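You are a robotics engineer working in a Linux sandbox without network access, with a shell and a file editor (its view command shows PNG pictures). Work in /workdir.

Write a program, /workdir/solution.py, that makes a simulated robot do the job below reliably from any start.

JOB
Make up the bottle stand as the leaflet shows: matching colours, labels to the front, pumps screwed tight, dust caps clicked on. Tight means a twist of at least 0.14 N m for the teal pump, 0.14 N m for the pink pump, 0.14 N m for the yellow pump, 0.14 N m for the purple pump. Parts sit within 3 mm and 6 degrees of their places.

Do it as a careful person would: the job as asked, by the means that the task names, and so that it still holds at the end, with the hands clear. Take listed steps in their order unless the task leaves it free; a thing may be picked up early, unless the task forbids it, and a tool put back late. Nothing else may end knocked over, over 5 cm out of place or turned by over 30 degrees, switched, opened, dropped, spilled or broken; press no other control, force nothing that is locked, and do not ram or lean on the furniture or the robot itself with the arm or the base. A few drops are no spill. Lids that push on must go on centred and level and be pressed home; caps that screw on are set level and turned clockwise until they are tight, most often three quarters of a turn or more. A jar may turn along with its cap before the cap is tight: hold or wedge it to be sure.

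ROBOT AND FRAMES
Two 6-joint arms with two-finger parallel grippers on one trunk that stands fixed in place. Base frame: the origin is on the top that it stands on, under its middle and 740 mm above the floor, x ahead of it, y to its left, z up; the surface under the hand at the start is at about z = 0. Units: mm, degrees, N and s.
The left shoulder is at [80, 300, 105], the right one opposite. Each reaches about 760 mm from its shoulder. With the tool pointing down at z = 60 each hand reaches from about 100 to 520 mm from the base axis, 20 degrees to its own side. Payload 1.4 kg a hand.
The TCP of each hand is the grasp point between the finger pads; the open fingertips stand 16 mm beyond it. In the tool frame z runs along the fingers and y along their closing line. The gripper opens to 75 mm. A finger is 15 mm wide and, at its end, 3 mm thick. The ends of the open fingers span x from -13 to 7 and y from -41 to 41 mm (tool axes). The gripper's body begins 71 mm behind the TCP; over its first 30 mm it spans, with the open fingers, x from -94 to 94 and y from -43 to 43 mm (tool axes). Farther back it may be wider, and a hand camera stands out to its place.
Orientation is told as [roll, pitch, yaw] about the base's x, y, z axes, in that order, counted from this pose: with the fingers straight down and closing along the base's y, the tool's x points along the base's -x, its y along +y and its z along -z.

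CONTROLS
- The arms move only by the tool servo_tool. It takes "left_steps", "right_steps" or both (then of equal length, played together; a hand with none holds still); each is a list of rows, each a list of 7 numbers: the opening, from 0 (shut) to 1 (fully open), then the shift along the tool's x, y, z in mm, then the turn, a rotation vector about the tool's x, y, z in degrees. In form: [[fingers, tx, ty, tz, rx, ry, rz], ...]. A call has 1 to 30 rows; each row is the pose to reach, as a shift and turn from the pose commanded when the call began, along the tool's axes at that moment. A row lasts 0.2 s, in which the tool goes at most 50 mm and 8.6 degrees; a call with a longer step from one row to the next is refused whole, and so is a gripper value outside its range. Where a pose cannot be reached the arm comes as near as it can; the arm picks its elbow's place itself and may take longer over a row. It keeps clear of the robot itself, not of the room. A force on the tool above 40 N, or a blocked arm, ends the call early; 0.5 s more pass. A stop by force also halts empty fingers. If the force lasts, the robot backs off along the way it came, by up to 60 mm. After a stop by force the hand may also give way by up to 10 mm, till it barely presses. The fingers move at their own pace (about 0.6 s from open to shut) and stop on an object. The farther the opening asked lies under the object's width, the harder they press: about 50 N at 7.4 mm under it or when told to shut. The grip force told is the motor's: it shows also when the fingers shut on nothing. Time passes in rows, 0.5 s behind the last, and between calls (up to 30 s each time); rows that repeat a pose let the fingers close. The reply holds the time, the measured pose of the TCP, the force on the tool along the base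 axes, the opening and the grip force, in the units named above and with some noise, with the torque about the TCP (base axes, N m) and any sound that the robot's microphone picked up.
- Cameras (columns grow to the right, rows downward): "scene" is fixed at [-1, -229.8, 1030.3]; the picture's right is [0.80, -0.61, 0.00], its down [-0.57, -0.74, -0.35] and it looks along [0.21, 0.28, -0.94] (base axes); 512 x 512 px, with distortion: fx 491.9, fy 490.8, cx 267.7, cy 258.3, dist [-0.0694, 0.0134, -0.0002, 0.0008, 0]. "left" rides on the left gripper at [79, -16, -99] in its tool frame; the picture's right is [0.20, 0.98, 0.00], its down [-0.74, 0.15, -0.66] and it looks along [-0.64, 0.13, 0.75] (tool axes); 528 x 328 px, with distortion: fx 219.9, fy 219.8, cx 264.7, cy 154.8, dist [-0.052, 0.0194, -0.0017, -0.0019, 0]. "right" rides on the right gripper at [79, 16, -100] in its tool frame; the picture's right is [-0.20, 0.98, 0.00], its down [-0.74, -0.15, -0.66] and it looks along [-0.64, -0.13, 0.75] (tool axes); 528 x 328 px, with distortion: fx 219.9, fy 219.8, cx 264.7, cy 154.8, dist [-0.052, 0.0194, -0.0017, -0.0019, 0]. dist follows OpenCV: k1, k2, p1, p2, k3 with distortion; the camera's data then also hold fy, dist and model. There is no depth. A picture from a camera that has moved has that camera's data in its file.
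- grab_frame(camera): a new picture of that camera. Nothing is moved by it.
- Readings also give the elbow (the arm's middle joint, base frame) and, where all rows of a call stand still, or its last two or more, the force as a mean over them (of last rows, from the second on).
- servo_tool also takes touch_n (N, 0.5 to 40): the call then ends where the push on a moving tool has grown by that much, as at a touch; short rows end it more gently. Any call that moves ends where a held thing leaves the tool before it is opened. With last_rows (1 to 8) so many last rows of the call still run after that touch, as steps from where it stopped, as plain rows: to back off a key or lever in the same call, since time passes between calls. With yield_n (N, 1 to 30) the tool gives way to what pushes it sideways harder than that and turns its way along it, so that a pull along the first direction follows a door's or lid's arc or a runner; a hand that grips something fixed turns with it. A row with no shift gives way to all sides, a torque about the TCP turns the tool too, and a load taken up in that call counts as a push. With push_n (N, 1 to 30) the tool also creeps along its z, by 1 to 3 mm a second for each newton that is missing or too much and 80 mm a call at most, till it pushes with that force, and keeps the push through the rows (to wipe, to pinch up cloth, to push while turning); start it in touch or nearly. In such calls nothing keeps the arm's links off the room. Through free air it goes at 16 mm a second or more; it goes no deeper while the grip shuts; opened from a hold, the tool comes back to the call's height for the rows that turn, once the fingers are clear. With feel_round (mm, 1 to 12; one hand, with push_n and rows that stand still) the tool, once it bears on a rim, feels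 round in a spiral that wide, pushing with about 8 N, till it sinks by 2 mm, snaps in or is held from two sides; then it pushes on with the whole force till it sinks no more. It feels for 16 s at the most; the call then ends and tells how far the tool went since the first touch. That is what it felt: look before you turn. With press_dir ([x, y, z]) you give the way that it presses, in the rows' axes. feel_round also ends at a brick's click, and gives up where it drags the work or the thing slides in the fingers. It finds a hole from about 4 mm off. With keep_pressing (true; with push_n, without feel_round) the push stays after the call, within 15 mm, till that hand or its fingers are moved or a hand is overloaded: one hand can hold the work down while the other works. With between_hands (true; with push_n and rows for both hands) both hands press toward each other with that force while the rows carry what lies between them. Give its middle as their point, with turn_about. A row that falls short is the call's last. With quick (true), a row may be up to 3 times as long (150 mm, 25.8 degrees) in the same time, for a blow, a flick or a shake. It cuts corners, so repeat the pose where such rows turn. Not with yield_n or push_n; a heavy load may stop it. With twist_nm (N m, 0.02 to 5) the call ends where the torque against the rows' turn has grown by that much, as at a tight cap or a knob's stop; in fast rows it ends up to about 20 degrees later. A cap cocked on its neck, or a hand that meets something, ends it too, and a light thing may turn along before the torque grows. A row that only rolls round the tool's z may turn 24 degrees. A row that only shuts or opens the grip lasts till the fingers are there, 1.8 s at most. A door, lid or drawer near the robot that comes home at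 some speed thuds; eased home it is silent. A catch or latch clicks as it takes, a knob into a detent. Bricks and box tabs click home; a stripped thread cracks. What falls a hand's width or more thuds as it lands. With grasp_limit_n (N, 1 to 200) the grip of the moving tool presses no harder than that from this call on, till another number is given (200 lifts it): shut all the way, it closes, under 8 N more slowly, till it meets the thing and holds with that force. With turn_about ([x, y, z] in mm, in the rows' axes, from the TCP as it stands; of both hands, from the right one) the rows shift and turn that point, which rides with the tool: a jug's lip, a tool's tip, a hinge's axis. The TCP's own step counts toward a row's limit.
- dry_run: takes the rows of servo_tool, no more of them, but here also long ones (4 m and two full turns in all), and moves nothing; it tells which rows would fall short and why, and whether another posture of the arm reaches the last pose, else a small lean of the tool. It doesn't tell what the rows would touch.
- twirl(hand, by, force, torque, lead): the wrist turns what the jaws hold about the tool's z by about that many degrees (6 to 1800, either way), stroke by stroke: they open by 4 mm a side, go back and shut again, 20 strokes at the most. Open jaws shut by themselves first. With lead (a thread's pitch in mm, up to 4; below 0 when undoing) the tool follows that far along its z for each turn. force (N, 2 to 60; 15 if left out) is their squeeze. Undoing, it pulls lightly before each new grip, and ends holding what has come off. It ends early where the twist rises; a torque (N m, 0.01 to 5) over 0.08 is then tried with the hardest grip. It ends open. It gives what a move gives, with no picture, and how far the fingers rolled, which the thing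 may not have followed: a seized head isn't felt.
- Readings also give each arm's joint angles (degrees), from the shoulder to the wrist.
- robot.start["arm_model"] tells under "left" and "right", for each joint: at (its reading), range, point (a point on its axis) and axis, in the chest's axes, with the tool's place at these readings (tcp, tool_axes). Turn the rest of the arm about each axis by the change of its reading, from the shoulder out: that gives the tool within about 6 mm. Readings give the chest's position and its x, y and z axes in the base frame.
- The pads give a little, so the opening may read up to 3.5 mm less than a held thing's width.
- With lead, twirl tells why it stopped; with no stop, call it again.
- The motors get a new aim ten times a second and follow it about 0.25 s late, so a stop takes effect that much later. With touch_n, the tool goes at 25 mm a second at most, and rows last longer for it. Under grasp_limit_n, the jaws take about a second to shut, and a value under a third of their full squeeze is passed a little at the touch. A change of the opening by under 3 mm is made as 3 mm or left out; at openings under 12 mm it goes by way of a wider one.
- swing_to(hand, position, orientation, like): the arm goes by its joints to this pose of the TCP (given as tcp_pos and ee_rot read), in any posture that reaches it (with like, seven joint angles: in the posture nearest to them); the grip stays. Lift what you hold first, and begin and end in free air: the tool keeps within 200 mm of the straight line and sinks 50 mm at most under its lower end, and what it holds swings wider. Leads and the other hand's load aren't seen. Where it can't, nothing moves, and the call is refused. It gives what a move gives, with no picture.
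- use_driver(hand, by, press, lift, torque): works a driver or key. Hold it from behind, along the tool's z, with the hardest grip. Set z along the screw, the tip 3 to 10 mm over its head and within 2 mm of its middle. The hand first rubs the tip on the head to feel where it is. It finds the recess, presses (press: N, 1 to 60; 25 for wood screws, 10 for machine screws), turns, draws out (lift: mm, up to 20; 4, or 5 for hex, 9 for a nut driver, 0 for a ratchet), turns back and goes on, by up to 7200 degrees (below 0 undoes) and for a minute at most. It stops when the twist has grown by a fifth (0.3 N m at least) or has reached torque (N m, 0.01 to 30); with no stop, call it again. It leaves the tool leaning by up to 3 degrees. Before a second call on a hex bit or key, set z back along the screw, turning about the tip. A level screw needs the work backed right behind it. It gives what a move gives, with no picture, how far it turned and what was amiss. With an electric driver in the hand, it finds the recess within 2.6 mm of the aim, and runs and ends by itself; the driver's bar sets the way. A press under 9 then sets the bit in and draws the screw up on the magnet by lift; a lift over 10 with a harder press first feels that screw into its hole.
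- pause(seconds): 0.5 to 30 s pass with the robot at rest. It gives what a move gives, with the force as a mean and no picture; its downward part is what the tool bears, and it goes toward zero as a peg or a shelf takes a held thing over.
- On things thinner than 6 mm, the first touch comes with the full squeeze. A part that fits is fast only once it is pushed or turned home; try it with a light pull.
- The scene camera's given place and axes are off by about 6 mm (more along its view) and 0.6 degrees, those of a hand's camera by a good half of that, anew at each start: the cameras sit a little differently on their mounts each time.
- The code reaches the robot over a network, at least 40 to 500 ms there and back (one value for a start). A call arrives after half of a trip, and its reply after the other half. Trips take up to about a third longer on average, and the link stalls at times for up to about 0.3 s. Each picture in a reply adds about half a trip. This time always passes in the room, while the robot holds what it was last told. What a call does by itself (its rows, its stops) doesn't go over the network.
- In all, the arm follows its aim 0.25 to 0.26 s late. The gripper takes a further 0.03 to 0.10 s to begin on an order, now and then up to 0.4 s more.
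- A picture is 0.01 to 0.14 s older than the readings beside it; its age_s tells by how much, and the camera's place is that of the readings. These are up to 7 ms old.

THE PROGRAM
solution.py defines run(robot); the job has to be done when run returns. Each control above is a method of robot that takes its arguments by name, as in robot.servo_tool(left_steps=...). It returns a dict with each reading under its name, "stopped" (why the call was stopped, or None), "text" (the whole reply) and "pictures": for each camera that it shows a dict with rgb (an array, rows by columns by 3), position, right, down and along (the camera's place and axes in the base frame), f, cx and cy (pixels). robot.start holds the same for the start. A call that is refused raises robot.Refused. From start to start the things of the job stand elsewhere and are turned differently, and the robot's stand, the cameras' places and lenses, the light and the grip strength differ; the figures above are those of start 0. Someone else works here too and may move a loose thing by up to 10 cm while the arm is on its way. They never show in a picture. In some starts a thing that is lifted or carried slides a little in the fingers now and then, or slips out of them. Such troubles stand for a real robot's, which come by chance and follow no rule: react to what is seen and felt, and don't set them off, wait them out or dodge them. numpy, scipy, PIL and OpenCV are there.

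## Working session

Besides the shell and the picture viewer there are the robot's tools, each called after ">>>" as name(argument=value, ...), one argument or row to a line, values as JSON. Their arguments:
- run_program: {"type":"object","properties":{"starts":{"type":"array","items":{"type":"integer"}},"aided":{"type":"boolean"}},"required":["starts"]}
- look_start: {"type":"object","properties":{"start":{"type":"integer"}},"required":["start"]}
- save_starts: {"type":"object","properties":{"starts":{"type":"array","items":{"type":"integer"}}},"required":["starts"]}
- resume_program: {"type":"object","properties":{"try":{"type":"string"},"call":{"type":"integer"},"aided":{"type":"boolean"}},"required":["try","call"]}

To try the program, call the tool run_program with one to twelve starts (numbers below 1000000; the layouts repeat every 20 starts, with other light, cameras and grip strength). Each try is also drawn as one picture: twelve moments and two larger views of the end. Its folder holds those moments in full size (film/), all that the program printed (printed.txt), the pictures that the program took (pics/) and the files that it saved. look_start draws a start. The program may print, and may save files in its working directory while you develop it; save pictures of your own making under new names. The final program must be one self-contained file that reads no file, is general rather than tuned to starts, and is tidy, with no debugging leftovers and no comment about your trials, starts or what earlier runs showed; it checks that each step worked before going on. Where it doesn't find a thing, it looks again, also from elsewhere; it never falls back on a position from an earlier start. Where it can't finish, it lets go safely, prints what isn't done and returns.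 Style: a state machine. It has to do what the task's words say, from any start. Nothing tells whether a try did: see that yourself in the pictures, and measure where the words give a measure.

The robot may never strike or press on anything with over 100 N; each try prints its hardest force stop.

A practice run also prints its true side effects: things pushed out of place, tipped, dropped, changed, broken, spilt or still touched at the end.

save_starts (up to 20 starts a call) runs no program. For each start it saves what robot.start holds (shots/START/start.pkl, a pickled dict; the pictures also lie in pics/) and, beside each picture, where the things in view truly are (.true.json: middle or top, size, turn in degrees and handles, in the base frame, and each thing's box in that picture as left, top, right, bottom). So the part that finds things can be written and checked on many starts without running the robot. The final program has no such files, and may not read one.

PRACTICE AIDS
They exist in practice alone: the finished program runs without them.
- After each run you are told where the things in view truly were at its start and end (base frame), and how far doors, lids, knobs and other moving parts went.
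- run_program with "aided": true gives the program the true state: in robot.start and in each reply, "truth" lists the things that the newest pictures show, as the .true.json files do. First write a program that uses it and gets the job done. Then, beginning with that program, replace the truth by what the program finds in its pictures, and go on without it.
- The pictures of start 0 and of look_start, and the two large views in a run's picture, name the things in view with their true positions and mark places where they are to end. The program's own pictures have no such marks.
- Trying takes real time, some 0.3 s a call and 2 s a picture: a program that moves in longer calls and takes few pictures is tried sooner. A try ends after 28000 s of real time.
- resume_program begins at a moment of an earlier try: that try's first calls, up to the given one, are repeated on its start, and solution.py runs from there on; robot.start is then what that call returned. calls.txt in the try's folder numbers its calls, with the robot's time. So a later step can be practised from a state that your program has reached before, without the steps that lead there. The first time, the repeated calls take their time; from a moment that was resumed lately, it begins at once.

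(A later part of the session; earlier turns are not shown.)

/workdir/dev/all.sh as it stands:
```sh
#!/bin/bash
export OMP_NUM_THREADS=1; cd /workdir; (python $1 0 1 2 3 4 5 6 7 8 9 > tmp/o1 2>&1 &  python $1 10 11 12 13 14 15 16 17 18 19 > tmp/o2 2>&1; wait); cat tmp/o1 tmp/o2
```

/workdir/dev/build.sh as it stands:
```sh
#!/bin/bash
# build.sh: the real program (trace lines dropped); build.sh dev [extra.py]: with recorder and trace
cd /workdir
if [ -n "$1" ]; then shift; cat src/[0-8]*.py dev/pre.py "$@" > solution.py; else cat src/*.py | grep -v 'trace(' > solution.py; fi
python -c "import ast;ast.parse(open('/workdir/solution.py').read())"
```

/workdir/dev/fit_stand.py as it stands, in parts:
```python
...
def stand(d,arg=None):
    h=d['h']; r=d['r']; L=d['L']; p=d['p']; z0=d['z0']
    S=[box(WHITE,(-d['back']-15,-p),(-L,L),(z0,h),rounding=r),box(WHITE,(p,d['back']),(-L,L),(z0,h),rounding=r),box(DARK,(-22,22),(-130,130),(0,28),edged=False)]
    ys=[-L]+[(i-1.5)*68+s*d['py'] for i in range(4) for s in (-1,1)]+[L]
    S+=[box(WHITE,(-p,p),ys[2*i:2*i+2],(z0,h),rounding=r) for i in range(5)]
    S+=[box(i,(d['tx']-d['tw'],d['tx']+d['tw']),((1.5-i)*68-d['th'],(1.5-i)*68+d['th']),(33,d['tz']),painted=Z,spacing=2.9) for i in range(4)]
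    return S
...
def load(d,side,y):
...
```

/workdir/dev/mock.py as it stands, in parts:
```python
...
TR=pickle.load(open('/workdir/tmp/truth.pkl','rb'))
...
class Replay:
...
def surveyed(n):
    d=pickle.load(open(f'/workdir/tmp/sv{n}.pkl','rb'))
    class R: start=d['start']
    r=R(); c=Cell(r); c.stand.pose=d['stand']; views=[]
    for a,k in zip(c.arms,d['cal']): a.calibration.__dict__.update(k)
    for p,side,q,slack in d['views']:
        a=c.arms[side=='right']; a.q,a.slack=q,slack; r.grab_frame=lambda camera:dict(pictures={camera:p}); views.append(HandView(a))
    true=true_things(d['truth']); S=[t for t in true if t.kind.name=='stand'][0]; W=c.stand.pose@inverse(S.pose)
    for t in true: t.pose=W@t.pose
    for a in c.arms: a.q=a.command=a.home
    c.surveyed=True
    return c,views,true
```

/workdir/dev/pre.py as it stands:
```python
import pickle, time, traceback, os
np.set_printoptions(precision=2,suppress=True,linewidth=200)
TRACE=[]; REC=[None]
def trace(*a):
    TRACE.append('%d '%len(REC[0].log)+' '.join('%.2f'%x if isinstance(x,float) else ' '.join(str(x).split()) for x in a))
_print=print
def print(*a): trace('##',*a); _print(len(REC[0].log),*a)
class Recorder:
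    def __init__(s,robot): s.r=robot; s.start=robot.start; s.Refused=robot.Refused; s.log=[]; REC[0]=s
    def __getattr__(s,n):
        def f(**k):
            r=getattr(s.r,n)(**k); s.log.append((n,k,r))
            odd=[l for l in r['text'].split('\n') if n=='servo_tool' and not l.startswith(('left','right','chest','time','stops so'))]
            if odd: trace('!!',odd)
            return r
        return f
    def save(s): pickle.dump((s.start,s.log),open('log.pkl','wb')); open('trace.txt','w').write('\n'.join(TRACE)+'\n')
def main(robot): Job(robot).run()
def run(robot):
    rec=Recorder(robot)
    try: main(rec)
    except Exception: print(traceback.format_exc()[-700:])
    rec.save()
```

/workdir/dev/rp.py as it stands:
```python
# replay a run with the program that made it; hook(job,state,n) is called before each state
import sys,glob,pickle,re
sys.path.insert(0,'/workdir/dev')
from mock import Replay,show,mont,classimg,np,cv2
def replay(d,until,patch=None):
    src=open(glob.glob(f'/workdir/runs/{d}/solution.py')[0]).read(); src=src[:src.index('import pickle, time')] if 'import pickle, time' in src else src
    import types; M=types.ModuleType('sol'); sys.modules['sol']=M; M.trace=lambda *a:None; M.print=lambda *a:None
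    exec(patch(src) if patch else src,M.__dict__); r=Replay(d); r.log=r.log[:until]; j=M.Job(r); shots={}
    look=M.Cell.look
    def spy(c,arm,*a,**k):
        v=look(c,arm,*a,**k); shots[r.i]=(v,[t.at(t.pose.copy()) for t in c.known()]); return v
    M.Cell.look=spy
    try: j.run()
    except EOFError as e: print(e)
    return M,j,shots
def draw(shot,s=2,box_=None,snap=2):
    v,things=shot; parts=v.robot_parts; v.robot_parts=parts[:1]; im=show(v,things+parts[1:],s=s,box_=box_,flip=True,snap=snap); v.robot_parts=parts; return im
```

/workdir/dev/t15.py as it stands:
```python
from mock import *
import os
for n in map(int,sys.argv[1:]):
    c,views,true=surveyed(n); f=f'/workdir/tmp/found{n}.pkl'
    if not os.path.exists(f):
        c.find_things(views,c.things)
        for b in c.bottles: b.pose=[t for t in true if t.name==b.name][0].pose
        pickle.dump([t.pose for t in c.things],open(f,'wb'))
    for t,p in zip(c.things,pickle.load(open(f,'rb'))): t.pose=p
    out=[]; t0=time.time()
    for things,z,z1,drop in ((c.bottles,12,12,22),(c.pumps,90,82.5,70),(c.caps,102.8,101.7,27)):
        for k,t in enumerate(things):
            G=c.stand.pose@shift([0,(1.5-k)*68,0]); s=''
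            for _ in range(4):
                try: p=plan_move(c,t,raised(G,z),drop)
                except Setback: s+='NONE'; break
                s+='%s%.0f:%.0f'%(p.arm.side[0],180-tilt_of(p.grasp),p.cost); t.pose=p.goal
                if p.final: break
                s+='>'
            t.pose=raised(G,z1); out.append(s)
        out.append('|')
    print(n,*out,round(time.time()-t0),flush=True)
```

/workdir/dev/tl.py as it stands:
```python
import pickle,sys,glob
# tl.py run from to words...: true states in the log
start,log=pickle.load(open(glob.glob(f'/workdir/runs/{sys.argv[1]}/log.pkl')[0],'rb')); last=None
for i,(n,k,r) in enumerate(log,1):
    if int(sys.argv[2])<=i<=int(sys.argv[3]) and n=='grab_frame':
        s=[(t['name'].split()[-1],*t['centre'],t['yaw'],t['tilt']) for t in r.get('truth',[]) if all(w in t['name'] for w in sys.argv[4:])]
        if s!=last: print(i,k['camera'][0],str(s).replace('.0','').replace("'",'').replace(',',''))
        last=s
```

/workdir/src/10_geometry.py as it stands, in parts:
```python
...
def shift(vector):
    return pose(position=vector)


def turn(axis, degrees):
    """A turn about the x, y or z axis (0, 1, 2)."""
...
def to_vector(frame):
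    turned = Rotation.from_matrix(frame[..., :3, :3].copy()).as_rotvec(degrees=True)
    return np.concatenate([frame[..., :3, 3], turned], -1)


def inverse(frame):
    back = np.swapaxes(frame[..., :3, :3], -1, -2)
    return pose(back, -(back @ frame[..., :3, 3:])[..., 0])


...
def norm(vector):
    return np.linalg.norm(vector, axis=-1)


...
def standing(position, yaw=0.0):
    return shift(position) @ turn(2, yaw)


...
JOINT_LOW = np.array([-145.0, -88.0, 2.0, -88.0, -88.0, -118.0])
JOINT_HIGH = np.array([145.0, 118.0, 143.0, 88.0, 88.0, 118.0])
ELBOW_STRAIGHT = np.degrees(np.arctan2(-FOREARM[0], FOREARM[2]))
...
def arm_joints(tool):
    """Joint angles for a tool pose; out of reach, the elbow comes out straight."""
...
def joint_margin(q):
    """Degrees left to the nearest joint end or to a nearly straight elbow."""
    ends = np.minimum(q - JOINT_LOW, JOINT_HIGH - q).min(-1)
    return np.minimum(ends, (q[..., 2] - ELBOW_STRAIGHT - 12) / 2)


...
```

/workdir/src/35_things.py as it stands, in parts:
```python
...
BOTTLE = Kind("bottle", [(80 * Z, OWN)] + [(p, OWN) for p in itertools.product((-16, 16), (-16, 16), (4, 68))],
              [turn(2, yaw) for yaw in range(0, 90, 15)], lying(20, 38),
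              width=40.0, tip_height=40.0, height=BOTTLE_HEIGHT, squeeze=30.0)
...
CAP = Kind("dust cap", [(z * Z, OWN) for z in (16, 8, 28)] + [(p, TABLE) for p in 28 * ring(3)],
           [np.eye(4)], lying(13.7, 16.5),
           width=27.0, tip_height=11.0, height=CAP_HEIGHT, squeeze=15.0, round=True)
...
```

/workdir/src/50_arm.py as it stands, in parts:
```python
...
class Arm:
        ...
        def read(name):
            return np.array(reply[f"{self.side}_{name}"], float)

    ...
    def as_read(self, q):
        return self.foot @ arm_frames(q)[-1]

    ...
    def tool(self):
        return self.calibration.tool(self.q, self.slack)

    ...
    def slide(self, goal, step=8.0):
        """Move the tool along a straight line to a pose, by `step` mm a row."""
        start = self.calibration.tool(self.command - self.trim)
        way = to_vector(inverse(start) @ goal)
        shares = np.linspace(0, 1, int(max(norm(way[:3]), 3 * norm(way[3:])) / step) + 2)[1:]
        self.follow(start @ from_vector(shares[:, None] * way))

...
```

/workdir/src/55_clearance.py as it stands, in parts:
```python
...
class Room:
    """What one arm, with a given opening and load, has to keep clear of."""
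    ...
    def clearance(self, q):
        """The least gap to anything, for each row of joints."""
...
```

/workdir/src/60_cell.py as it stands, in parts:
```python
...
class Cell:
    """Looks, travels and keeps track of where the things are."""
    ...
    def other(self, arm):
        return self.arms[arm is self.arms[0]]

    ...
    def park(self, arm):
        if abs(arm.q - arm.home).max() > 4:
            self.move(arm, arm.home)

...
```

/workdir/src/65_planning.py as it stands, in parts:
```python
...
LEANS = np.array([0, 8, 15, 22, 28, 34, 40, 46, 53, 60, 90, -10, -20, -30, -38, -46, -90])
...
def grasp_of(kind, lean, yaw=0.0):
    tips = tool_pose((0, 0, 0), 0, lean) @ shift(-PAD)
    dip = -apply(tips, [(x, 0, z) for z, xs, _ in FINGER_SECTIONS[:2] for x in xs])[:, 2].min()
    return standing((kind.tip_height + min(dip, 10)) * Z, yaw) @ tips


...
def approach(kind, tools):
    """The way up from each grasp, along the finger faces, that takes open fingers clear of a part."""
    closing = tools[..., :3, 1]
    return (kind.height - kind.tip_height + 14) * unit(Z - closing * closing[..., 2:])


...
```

```bash
cd /workdir && python - <<'EOF'
p='src/10_geometry.py'; s=open(p).read()
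s=s.replace('''    """Degrees left to the nearest joint end or to a nearly straight elbow."""
    ends = np.minimum(q - JOINT_LOW, JOINT_HIGH - q).min(-1)
    return np.minimum(ends, (q[..., 2] - ELBOW_STRAIGHT - 12) / 2)
''','''    """Degrees left till a joint is at its end, or the arm is all but stretched or folded up."""
    ends = np.minimum(q - JOINT_LOW, JOINT_HIGH - q).min(-1)
    return np.min([ends, (q[..., 2] - ELBOW_STRAIGHT - 12) / 2, 193 - q[..., 2] - 0.8 * q[..., 3]], 0)
''')
open(p,'w').write(s)
p='dev/t15.py'; s=open(p).read()
s=s.replace("for t,p in zip(c.things,pickle.load(open(f,'rb'))): t.pose=p","for t,p in zip(c.things,pickle.load(open(f,'rb'))): t.pose=p; t.lost=False")
open(p,'w').write(s)
p='dev/mock.py'; s=open(p).read()
s=s.replace("c.stand.pose=d['stand'];","c.stand.pose=d['stand']; c.stand.lost=False;")
open(p,'w').write(s)
EOF
time dev/all.sh dev/t15.py
```

```text
0 l8:0 l8:1 l0:6>l15:1 l15:1 | r34:3 r22:2 r22:2 r15:1 | r34:4 r22:2 r20:2 r8:1 | 6
1 l8:0 l10:3 l0:1 l8:1 | l34:3 l28:2 r22:2 r22:2 | r40:4 r28:2 r22:2 r20:3 | 5
2 l8:0 l8:1 l0:1 l0:0 | l22:2 l15:1 l28:2 l15:1 | l8:1 l22:1 l22:1 r28:2 | 6
3 l8:0 l8:1 r22:2 l40:5 | r22:2 r15:2 r15:1 r15:1 | r15:2 r15:1 r8:1 r20:4 | 6
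4 l8:0 l15:1 r8:3 r22:2 | r22:2 r15:1 r15:1 r15:1 | r15:1 r15:1 r8:1 r10:2 | 5
5 l8:0 l8:2 l8:1 l22:2 | r28:2 r22:2 r15:1 r15:1 | r22:2 r15:1 r10:1 r10:1 | 5
6 l0:1 l0:0 r40:6 l15:1 | r28:2 r22:2 r15:1 r34:2 | r28:2 r15:1 r20:4 l28:3 | 5
7 l8:0 l20:4 l0:1 l0:1 | l22:2 l15:1 l28:2 l15:1 | l34:3 l28:2 l22:2 r22:2 | 6
8 l8:0 r15:1 l22:2 l0:6>r0:0 | r15:1 r15:2 r15:1 r15:1 | r15:1 r8:1 r8:1 r8:1 | 7
9 l15:1 l0:5 l0:1 l0:1 | l15:1 l15:1 l15:1 l15:1 | l8:1 l8:1 l8:1 l22:1 | 6
10 l0:0 l0:1 NONE l8:1 | l34:4 l22:2 r22:2 r15:1 | r40:5 r28:2 r22:1 r20:3 | 7
11 l0:6>l8:0 r8:1 r28:2 r28:2 | r15:1 r15:1 r15:1 r15:1 | r15:1 r8:1 r8:1 r8:1 | 6
12 l8:0 l0:1 l8:1 l15:1 | r28:2 r22:2 r15:1 r15:1 | r20:2 r15:1 r8:1 NONE | 9
13 r15:1 r0:1 r0:1 r8:1 | r15:1 r15:1 r15:1 r15:1 | r28:2 r8:1 r8:1 r15:1 | 4
14 l0:0 l0:2 l0:1 l8:1 | l34:3 l28:2 r22:2 r15:1 | r40:4 r30:3 NONE r15:1 | 8
15 l8:0 l8:0 r28:2 l22:2 | r28:2 r22:2 r22:2 r15:1 | r28:2 r22:1 r20:2 r20:3 | 5
16 l8:1 r8:0 r22:2 r28:2 | r15:1 r15:1 r15:1 r15:1 | r15:1 r8:1 r8:1 r10:2 | 5
17 l8:0 r8:0 r28:2 r15:3 | r22:2 r15:1 r15:1 r15:1 | r15:1 r8:1 r8:1 r8:1 | 5
18 l22:1 r8:0 r8:1 r8:1 | r15:1 r15:1 r15:1 r15:1 | r15:2 r8:1 r20:2 r8:1 | 5
19 l0:2 l0:1 l8:1 l15:2 | r34:3 r22:2 r15:1 r15:1 | r34:3 r20:2 r8:2 r10:1 | 6
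real	1m18.807s
user	2m30.258s
sys	0m1.413s
```

```bash
cd /workdir/dev && python - <<'EOF'
from mock import *
for n in range(20):
    for t in TR[n]:
        p=np.array(t['centre']); r=min(norm(p[:2]-[60,300]),norm(p[:2]-[60,-300]))
        if r<150 or norm(p[:2])<200: print(n,t['name'][:10],t['centre'][:2],t['yaw'],round(r),end=' | ')
EOF
```

```text
0 dust cap [170.0, -368.0] 100.0 129 | 1 pink refil [179.0, 245.0] -105.0 131 | 2 yellow ref [128.0, 422.0] -88.0 140 | 3 yellow ref [120.0, 137.0] -91.0 174 | 3 dust cap [124.0, -404.0] -56.0 122 | 3 pink pump [191.0, -252.0] -90.0 140 | 4 pink refil [138.0, 111.0] -84.0 204 | 6 pink refil [150.0, 95.0] -80.0 224 | 6 yellow ref [179.0, 240.0] -103.0 133 | 6 dust cap [134.0, -221.0] -79.0 108 | 7 pink refil [142.0, 409.0] -139.0 136 | 8 pink pump [200.0, -328.0] -97.0 143 | 9 pink refil [138.0, 384.0] -84.0 115 | 9 dust cap [116.0, -50.0] -81.0 256 | 9 pink pump [116.0, 51.0] -90.0 255 | 9 purple pum [171.0, 52.0] -90.0 272 | 10 yellow ref [154.0, 360.0] 90.0 112 | 10 dust cap [179.0, -267.0] -90.0 123 | 11 pink refil [159.0, 85.0] -21.0 237 | 11 pink pump [203.0, -330.0] -95.0 146 | 12 dust cap [153.0, -300.0] -160.0 93 | 12 dust cap [136.0, -420.0] -68.0 142 | 13 pink refil [122.0, -149.0] -82.0 163 | 13 yellow ref [163.0, -62.0] -136.0 259 | 15 pink refil [129.0, 103.0] -71.0 209 | 15 yellow ref [169.0, 229.0] 1.0 130 | 15 dust cap [169.0, -295.0] -84.0 109 | 16 dust cap [102.0, -429.0] -25.0 136 | 18 pink refil [138.0, -55.0] -95.0 257 | 
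```

```bash
cd /workdir && cat > dev/e13.py <<'EOF'

def main(robot):
    c=Cell(robot); out=[]
    for a in c.arms: a.slide(shift(45*Z)@a.tool@turn(1,-10),20)
    for a in c.arms: c.park(a)
    y=[t for t in robot.start['truth'] if t['name']=='bottle stand'][0]['centre'][1]
    L,R=c.arms
    cases={50:[(R,CAP,(153,-300)),(R,CAP,(146,-300))],100:[(R,CAP,(138,-266)),(R,CAP,(131,-269))],200:[(L,BOTTLE,(154,360)),(L,BOTTLE,(148,356)),(L,CAP,(138,-266)),(R,CAP,(134,-221))]}[round(y/50)*50]
    for a,kind,p in cases:
        for lean in LEANS:
            for yaw in range(0,360,15 if kind.round else 90):
                T=standing([*p,0])@grasp_of(kind,lean,yaw); Ts=np.array([T,shift(approach(kind,T))@T]); q=arm_joints(inverse(a.foot)@Ts)
                if (np.minimum(q-JOINT_LOW,JOINT_HIGH+[0,0,32,0,0,0]-q)<0).any() or q[:,2].min()<20: continue
                res=[]
                for s in to_vector(inverse(a.as_read(a.command))@Ts).tolist():
                    res.append(robot.r.dry_run(**{a.side+'_steps':[[.6,*s]]})['text'])
                    if 'no clear' in res[-1]: break
                out.append((a.side,kind.name,p,lean,yaw,q,res))
    pickle.dump(out,open('dry.pkl','wb'))
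EOF
dev/build.sh dev dev/e13.py
```

```text
(no output)
```

>>> run_program(
  starts=[20,21,22],
  aided=true,
)

```text
start 20: the program ran to its end; ended at 105 s after 465 calls; force stops 0; side effects: none; picture: runs/020_start20/film.png
truly, at the start (base frame, mm): teal refill bottle middle [330.0, 377.0, 43.0], turned -25.0 degrees; pink refill bottle middle [256.0, 238.0, 43.0], turned -88.0 degrees; yellow refill bottle middle [190.0, 383.0, 43.0], turned -96.0 degrees; purple refill bottle middle [363.0, 287.0, 43.0], turned 54.0 degrees; teal pump middle [334.0, -226.0, 69.0], turned -90.0 degrees; dust cap middle [250.0, -300.0, 17.0], turned -90.0 degrees; pink pump middle [224.0, -226.0, 69.0], turned -90.0 degrees; dust cap middle [170.0, -368.0, 17.0], turned 100.0 degrees; yellow pump middle [389.0, -226.0, 69.0], turned -90.0 degrees; dust cap middle [430.0, -325.0, 17.0], turned -112.0 degrees; purple pump middle [279.0, -226.0, 69.0], turned -90.0 degrees; dust cap middle [269.0, -408.0, 17.0], turned -108.0 degrees; pump holder middle [306.0, -226.0, 38.0], turned 0.0 degrees; bottle stand middle [312.0, 50.0, 17.0], turned -90.0 degrees; bottle stand leaflet middle [607.0, -12.0, 133.0], turned -97.0 degrees
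truly, at the end (base frame, mm): teal refill bottle middle [330.0, 377.0, 43.0], turned -25.0 degrees; pink refill bottle middle [256.0, 238.0, 43.0], turned -88.0 degrees; yellow refill bottle middle [190.0, 383.0, 43.0], turned -96.0 degrees; purple refill bottle middle [363.0, 287.0, 43.0], turned 54.0 degrees; teal pump middle [334.0, -226.0, 69.0], turned -90.0 degrees; dust cap middle [250.0, -300.0, 17.0], turned -90.0 degrees; pink pump middle [224.0, -226.0, 69.0], turned -90.0 degrees; yellow pump middle [389.0, -226.0, 69.0], turned -90.0 degrees; dust cap middle [430.0, -325.0, 17.0], turned -112.0 degrees; purple pump middle [279.0, -226.0, 69.0], turned -90.0 degrees; dust cap middle [269.0, -408.0, 17.0], turned -108.0 degrees; pump holder middle [306.0, -226.0, 38.0], turned 0.0 degrees; bottle stand middle [312.0, 50.0, 17.0], turned -90.0 degrees

start 21: the program ran to its end; ended at 30 s after 445 calls; force stops 0; side effects: none; picture: runs/020_start21/film.png
truly, at the start (base frame, mm): teal refill bottle middle [451.0, 334.0, 43.0], turned -96.0 degrees; pink refill bottle middle [179.0, 245.0, 43.0], turned -105.0 degrees; yellow refill bottle middle [205.0, 371.0, 43.0], turned -115.0 degrees; purple refill bottle middle [376.0, 357.0, 43.0], turned -100.0 degrees; teal pump middle [260.0, -171.0, 69.0], turned -92.0 degrees; dust cap middle [247.0, -253.0, 17.0], turned 157.0 degrees; pink pump middle [150.0, -167.0, 69.0], turned -92.0 degrees; yellow pump middle [315.0, -173.0, 69.0], turned -92.0 degrees; dust cap middle [415.0, -246.0, 17.0], turned -106.0 degrees; purple pump middle [205.0, -169.0, 69.0], turned -92.0 degrees; dust cap middle [266.0, -336.0, 17.0], turned -72.0 degrees; pump holder middle [233.0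, -170.0, 38.0], turned -2.0 degrees; bottle stand middle [312.0, 100.0, 17.0], turned -90.0 degrees; bottle stand leaflet middle [626.0, 104.0, 133.0], turned -90.0 degrees
truly, at the end (base frame, mm): teal refill bottle middle [451.0, 334.0, 43.0], turned -96.0 degrees; pink refill bottle middle [179.0, 245.0, 43.0], turned -105.0 degrees; yellow refill bottle middle [205.0, 371.0, 43.0], turned -115.0 degrees; purple refill bottle middle [376.0, 357.0, 43.0], turned -100.0 degrees; teal pump middle [260.0, -171.0, 69.0], turned -92.0 degrees; dust cap middle [247.0, -253.0, 17.0], turned 157.0 degrees; pink pump middle [150.0, -167.0, 69.0], turned -92.0 degrees; dust cap middle [171.0, -340.0, 17.0], turned -80.0 degrees; yellow pump middle [315.0, -173.0, 69.0], turned -92.0 degrees; dust cap middle [415.0, -246.0, 17.0], turned -106.0 degrees; purple pump middle [205.0, -169.0, 69.0], turned -92.0 degrees; dust cap middle [266.0, -336.0, 17.0], turned -72.0 degrees; pump holder middle [233.0, -170.0, 38.0], turned -2.0 degrees; bottle stand middle [312.0, 100.0, 17.0], turned -90.0 degrees

start 22: the program ran to its end; ended at 68 s after 359 calls; force stops 0; side effects: none; picture: runs/020_start22/film.png
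truly, at the start (base frame, mm): teal refill bottle middle [402.0, 541.0, 43.0], turned -76.0 degrees; pink refill bottle middle [234.0, 419.0, 43.0], turned -117.0 degrees; yellow refill bottle middle [128.0, 422.0, 43.0], turned -88.0 degrees; purple refill bottle middle [307.0, 461.0, 43.0], turned 76.0 degrees; teal pump middle [369.0, -31.0, 69.0], turned -97.0 degrees; dust cap middle [203.0, -141.0, 17.0], turned -107.0 degrees; pink pump middle [259.0, -18.0, 69.0], turned -97.0 degrees; dust cap middle [219.0, -200.0, 17.0], turned -54.0 degrees; yellow pump middle [423.0, -37.0, 69.0], turned -97.0 degrees; dust cap middle [281.0, -161.0, 17.0], turned -20.0 degrees; purple pump middle [314.0, -25.0, 69.0], turned -97.0 degrees; dust cap middle [404.0, -239.0, 17.0], turned -56.0 degrees; bottle stand middle [312.0, 200.0, 17.0], turned -90.0 degrees; bottle stand leaflet middle [601.0, 307.0, 133.0], turned -73.0 degrees; pump holder middle [341.0, -28.0, 38.0], turned -7.0 degrees
truly, at the end (base frame, mm): teal refill bottle middle [402.0, 541.0, 43.0], turned -76.0 degrees; pink refill bottle middle [234.0, 419.0, 43.0], turned -117.0 degrees; purple refill bottle middle [307.0, 461.0, 43.0], turned 76.0 degrees; teal pump middle [369.0, -31.0, 69.0], turned -97.0 degrees; dust cap middle [203.0, -141.0, 17.0], turned -107.0 degrees; pink pump middle [259.0, -18.0, 69.0], turned -97.0 degrees; dust cap middle [219.0, -200.0, 17.0], turned -54.0 degrees; yellow pump middle [423.0, -37.0, 69.0], turned -97.0 degrees; dust cap middle [281.0, -161.0, 17.0], turned -20.0 degrees; purple pump middle [314.0, -25.0, 69.0], turned -97.0 degrees; dust cap middle [404.0, -239.0, 17.0], turned -56.0 degrees; bottle stand middle [312.0, 200.0, 17.0], turned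 -90.0 degrees; bottle stand leaflet middle [601.0, 307.0, 133.0], turned -73.0 degrees; pump holder middle [341.0, -28.0, 38.0], turned -7.0 degrees
```

```bash
cd /workdir/dev && cat > t23.py <<'EOF'
from mock import *
import collections
r_=Replay('019_start25'); c=Cell(r_); A={a.side:a for a in c.arms}; R={s:Room(a,c.other(a),[],45) for s,a in A.items()}
D=sum((pickle.load(open(f'../runs/020_start{n}/dry.pkl','rb')) for n in (20,21,22)),[])
G=collections.defaultdict(dict)
for side,kind,p,lean,yaw,q,res in D:
    ok='no clear' not in res[-1]; m=(R[side].clearance(q)>0).all() and (joint_margin(q)>0).all()
    G[side,kind,p][lean,yaw]=(('O' if m else 'o') if all('every' in r for r in res) else ('A' if m else 'a')) if ok else ('X' if m else 'x' if len(res)==1 else 'h')
if __name__=='__main__':
  for k,g in G.items():
    print(k)
    for l in sorted(LEANS):
        s=''.join(g.get((l,y%360),' ') for y in range(-180,180,15 if k[1]!='bottle' else 90))
        if set(s)&set('OoAaX'): print('%4d'%l,s.rstrip())
EOF
python t23.py
```

```text
('right', 'dust cap', (153, -300))
 -46  xxxxxxhooOOoooooxxxxxxx
 -38   xxxxxhooOooooxxxxxxxx
 -30   xxxxxxhoooxxxxxxxxxxx
 -20   xxxxxxhooxxxxxxxxxxxx
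 -10   xxxxxxxhoxxxxxxxxxxxx
   0    xxxxxxxoxxxxxxxxxxx
('right', 'dust cap', (146, -300))
 -46   xxxxxxaoooooooxxxxxxx
 -38   xxxxxxhooooxxxxxxxxxx
 -30    xxxxxhooaxxxxxxxxxx
 -20    xxxxxxhoxxxxxxxxxxx
 -10   xxxxxxxhoxxxxxxxxxxxx
('right', 'dust cap', (138, -266))
 -46   xxxxxxxhooooooxxxxxxxx
 -38    xxxxxxhaoooxxxxxxxxxx
 -30     xxxxxxhooxxxxxxxxxxx
 -20     xxxxxxhoaxxxxxxxxxxx
('right', 'dust cap', (131, -269))
 -46   xxxxxxxxhooohxxxxxxxxx
 -38    xxxxxxxhooxxxxxxxxxxx
 -30     xxxxxxhoaxxxxxxxxxxx
('left', 'bottle', (154, 360))
 -20  xoo
 -10  xxo
('left', 'bottle', (148, 356))
 -20   xo
('left', 'dust cap', (138, -266))
  40    Xxxxxxxx
  46    XXxxxxxx
  60    axxxxxxxx
  90   oaxxxxxxxx
('right', 'dust cap', (134, -221))
 -46 x   xxxxxhooOOOOXXxxxxxx
 -38 x    xxxxxooOOOOXxxxxxxx
 -30 xx   xxxxxhoOOOohxxxxxxx
 -20 xxx xxxxxxxoOOoxxxxxxxxx
 -10 xx   xxxxxxxooxxxxxxxxxx
   0 x     xxxxxxooxxxxxxxxxx
   8        xxxxxxaxxxxxxxxxx
```

```bash
cd /workdir && for r in 20 25; do grep -E ' (seat|down|aim) ' runs/018_start$r/trace.txt | head -14 | cut -c1-100; done; grep -h ' seat ' runs/018_start20/trace.txt | tail -8 | cut -c1-100
```

```text
125 down -0.56 [ 0.9 -0.7 2. ]
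129 seat teal bottle 0.81 [-0.12 -0.01 -1.25 -0.1 0.29 0.41]
142 down -0.81 [ 0. -0.3 -0.1]
146 seat pink bottle 0.82 [-0.62 0.38 -1.32 -0.07 -0.04 6.49]
161 down -0.12 [-0.2 -1.5 -0.3]
165 seat yellow bottle 0.86 [-0.33 0.06 -1.23 -0.12 0.24 -0.03]
182 down -2.49 [ 0.9 -1.7 0.7]
186 seat purple bottle 0.84 [-0.12 -0.05 -2.85 -0.24 0.46 -0.75]
197 aim [ 0.12 -0.39 -0. -0. 0. -0.98] 65 68
205 aim [-0.26 -1.29 -0. -0. 0. -1.6 ] 52 104
208 down -0.42 [0.1 0.4 1.7]
224 aim [ 0.65 -1.01 0. 0. 0. -0.2 ] 20 104
229 aim [ 1.16 0.86 0. -0. 0. -0.59] 44 122
238 aim [ 0.79 -0.06 0. 0. 0. -0.46] 34 138
126 down -0.56 [ 1.3 -1.1 1.5]
130 seat teal bottle 0.83 [-0.17 0.06 -0.97 -0.09 0.36 0.25]
150 down -1.26 [0.3 0.2 2.3]
154 seat pink bottle 0.86 [-0.33 0.51 0.16 -0.2 -0.17 5.94]
168 down -1.71 [ 3.4 -4.9 1.5]
172 seat yellow bottle 0.78 [-0.21 0.04 -1.99 -0.29 0.36 0.4 ]
186 down -0.72 [ 1.8 -2.3 2.6]
190 seat purple bottle 0.88 [ 0.03 0.04 -1.34 -0.05 0.18 1.28]
202 aim [-1.53 -0.86 -0. 0. -0. -1.23] 68 78
210 aim [-0.12 -1.81 -0. 0. -0. -1.58] 47 101
213 down 1.25 [1.5 3. 1.3]
219 seat teal pump 0.86 [ 1.98 2.05 6.2 -0.88 0.96 0.8 ]
304 aim [ 0.89 -0.35 0. 0. 0. 1.52] 13 102
312 aim [ 1.01 -1.01 0. 0. 0. -2.73] 19 112
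129 seat teal bottle 0.81 [-0.12 -0.01 -1.25 -0.1 0.29 0.41]
146 seat pink bottle 0.82 [-0.62 0.38 -1.32 -0.07 -0.04 6.49]
165 seat yellow bottle 0.86 [-0.33 0.06 -1.23 -0.12 0.24 -0.03]
186 seat purple bottle 0.84 [-0.12 -0.05 -2.85 -0.24 0.46 -0.75]
490 seat purple pump 0.87 [ 0.38 0.89 6.93 -0.39 0.21 -0. ]
599 seat purple pump 0.86 [ 0.82 0.99 -0.06 -0.53 0.44 -0.13]
```

```bash
cd /workdir/dev && python tl.py 018_start20 128 200 pink bottle; python tl.py 018_start25 128 200 pink bottle; for r in 20 25; do grep -E '^(13[0-9]|14[0-9]) ' ../runs/018_start$r/trace.txt | grep -E 'confirm|load' | cut -c1-120; done
```

```text
129 l [(bottle 256 238 43 -88 0)]
136 l [(bottle 255 238 81 -88 0)]
139 l [(bottle 319 83 88 -91 1)]
146 l [(bottle 320 85 55 -90 0)]
130 l [(bottle 215 223 43 -140 0)]
141 l [(bottle 214 224 80 -140 0)]
144 l [(bottle 318 33 89 -91 1)]
154 l [(bottle 320 34 55 -90 0)]
131 confirm pink bottle 0.92 [ 0.09 -0.75 0.08 -0. 0. 0.85] [ 2.17 -0.37 0. -0.79]
136 load [ 0.99 0.12 -1.32 0.68 -0.42 0.26] 92 115 39.50
139 load [ 0.25 -0.07 0.19 0.14 0.17 0.2 ] 86 115 39.50
148 confirm yellow bottle 0.87 [ 2.34 -0.42 0.47 -0. 0. -0.02] [ 0.96 -1.72 -0.49 -0.34]
132 confirm pink bottle 0.91 [-0.06 0.3 0.34 -0. 0. -0.49] [ 0. -0.94 -0.42 -1.45]
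135 confirm pink bottle 0.88 [ 0.27 -0.66 0.01 -0. 0. 2.03] [ 0. -0.94 -0.42 -1.8 ]
141 load [-0.46 0.56 0.41 -0.03 0.13 0.14] 94 103 39.30
144 load [ 1.02 -0.51 -1.01 0.37 -0.44 0.35] 88 103 39.30
```

```bash
cd /workdir/dev && cat > t22.py <<'EOF'
from rp import *
M,j,shots=replay('018_start20',206)
ims=[]
for k in (146,197):
    b=[130,0,400,270]; ims+=[draw(shots[k],3,b)]
cv2.imwrite('../tmp/a.png',cv2.resize(np.hstack(ims),None,fx=.8,fy=.8,interpolation=cv2.INTER_AREA))
EOF
time python t22.py
```

```text
end of log
real	0m24.261s
user	0m24.472s
sys	0m0.517s
```

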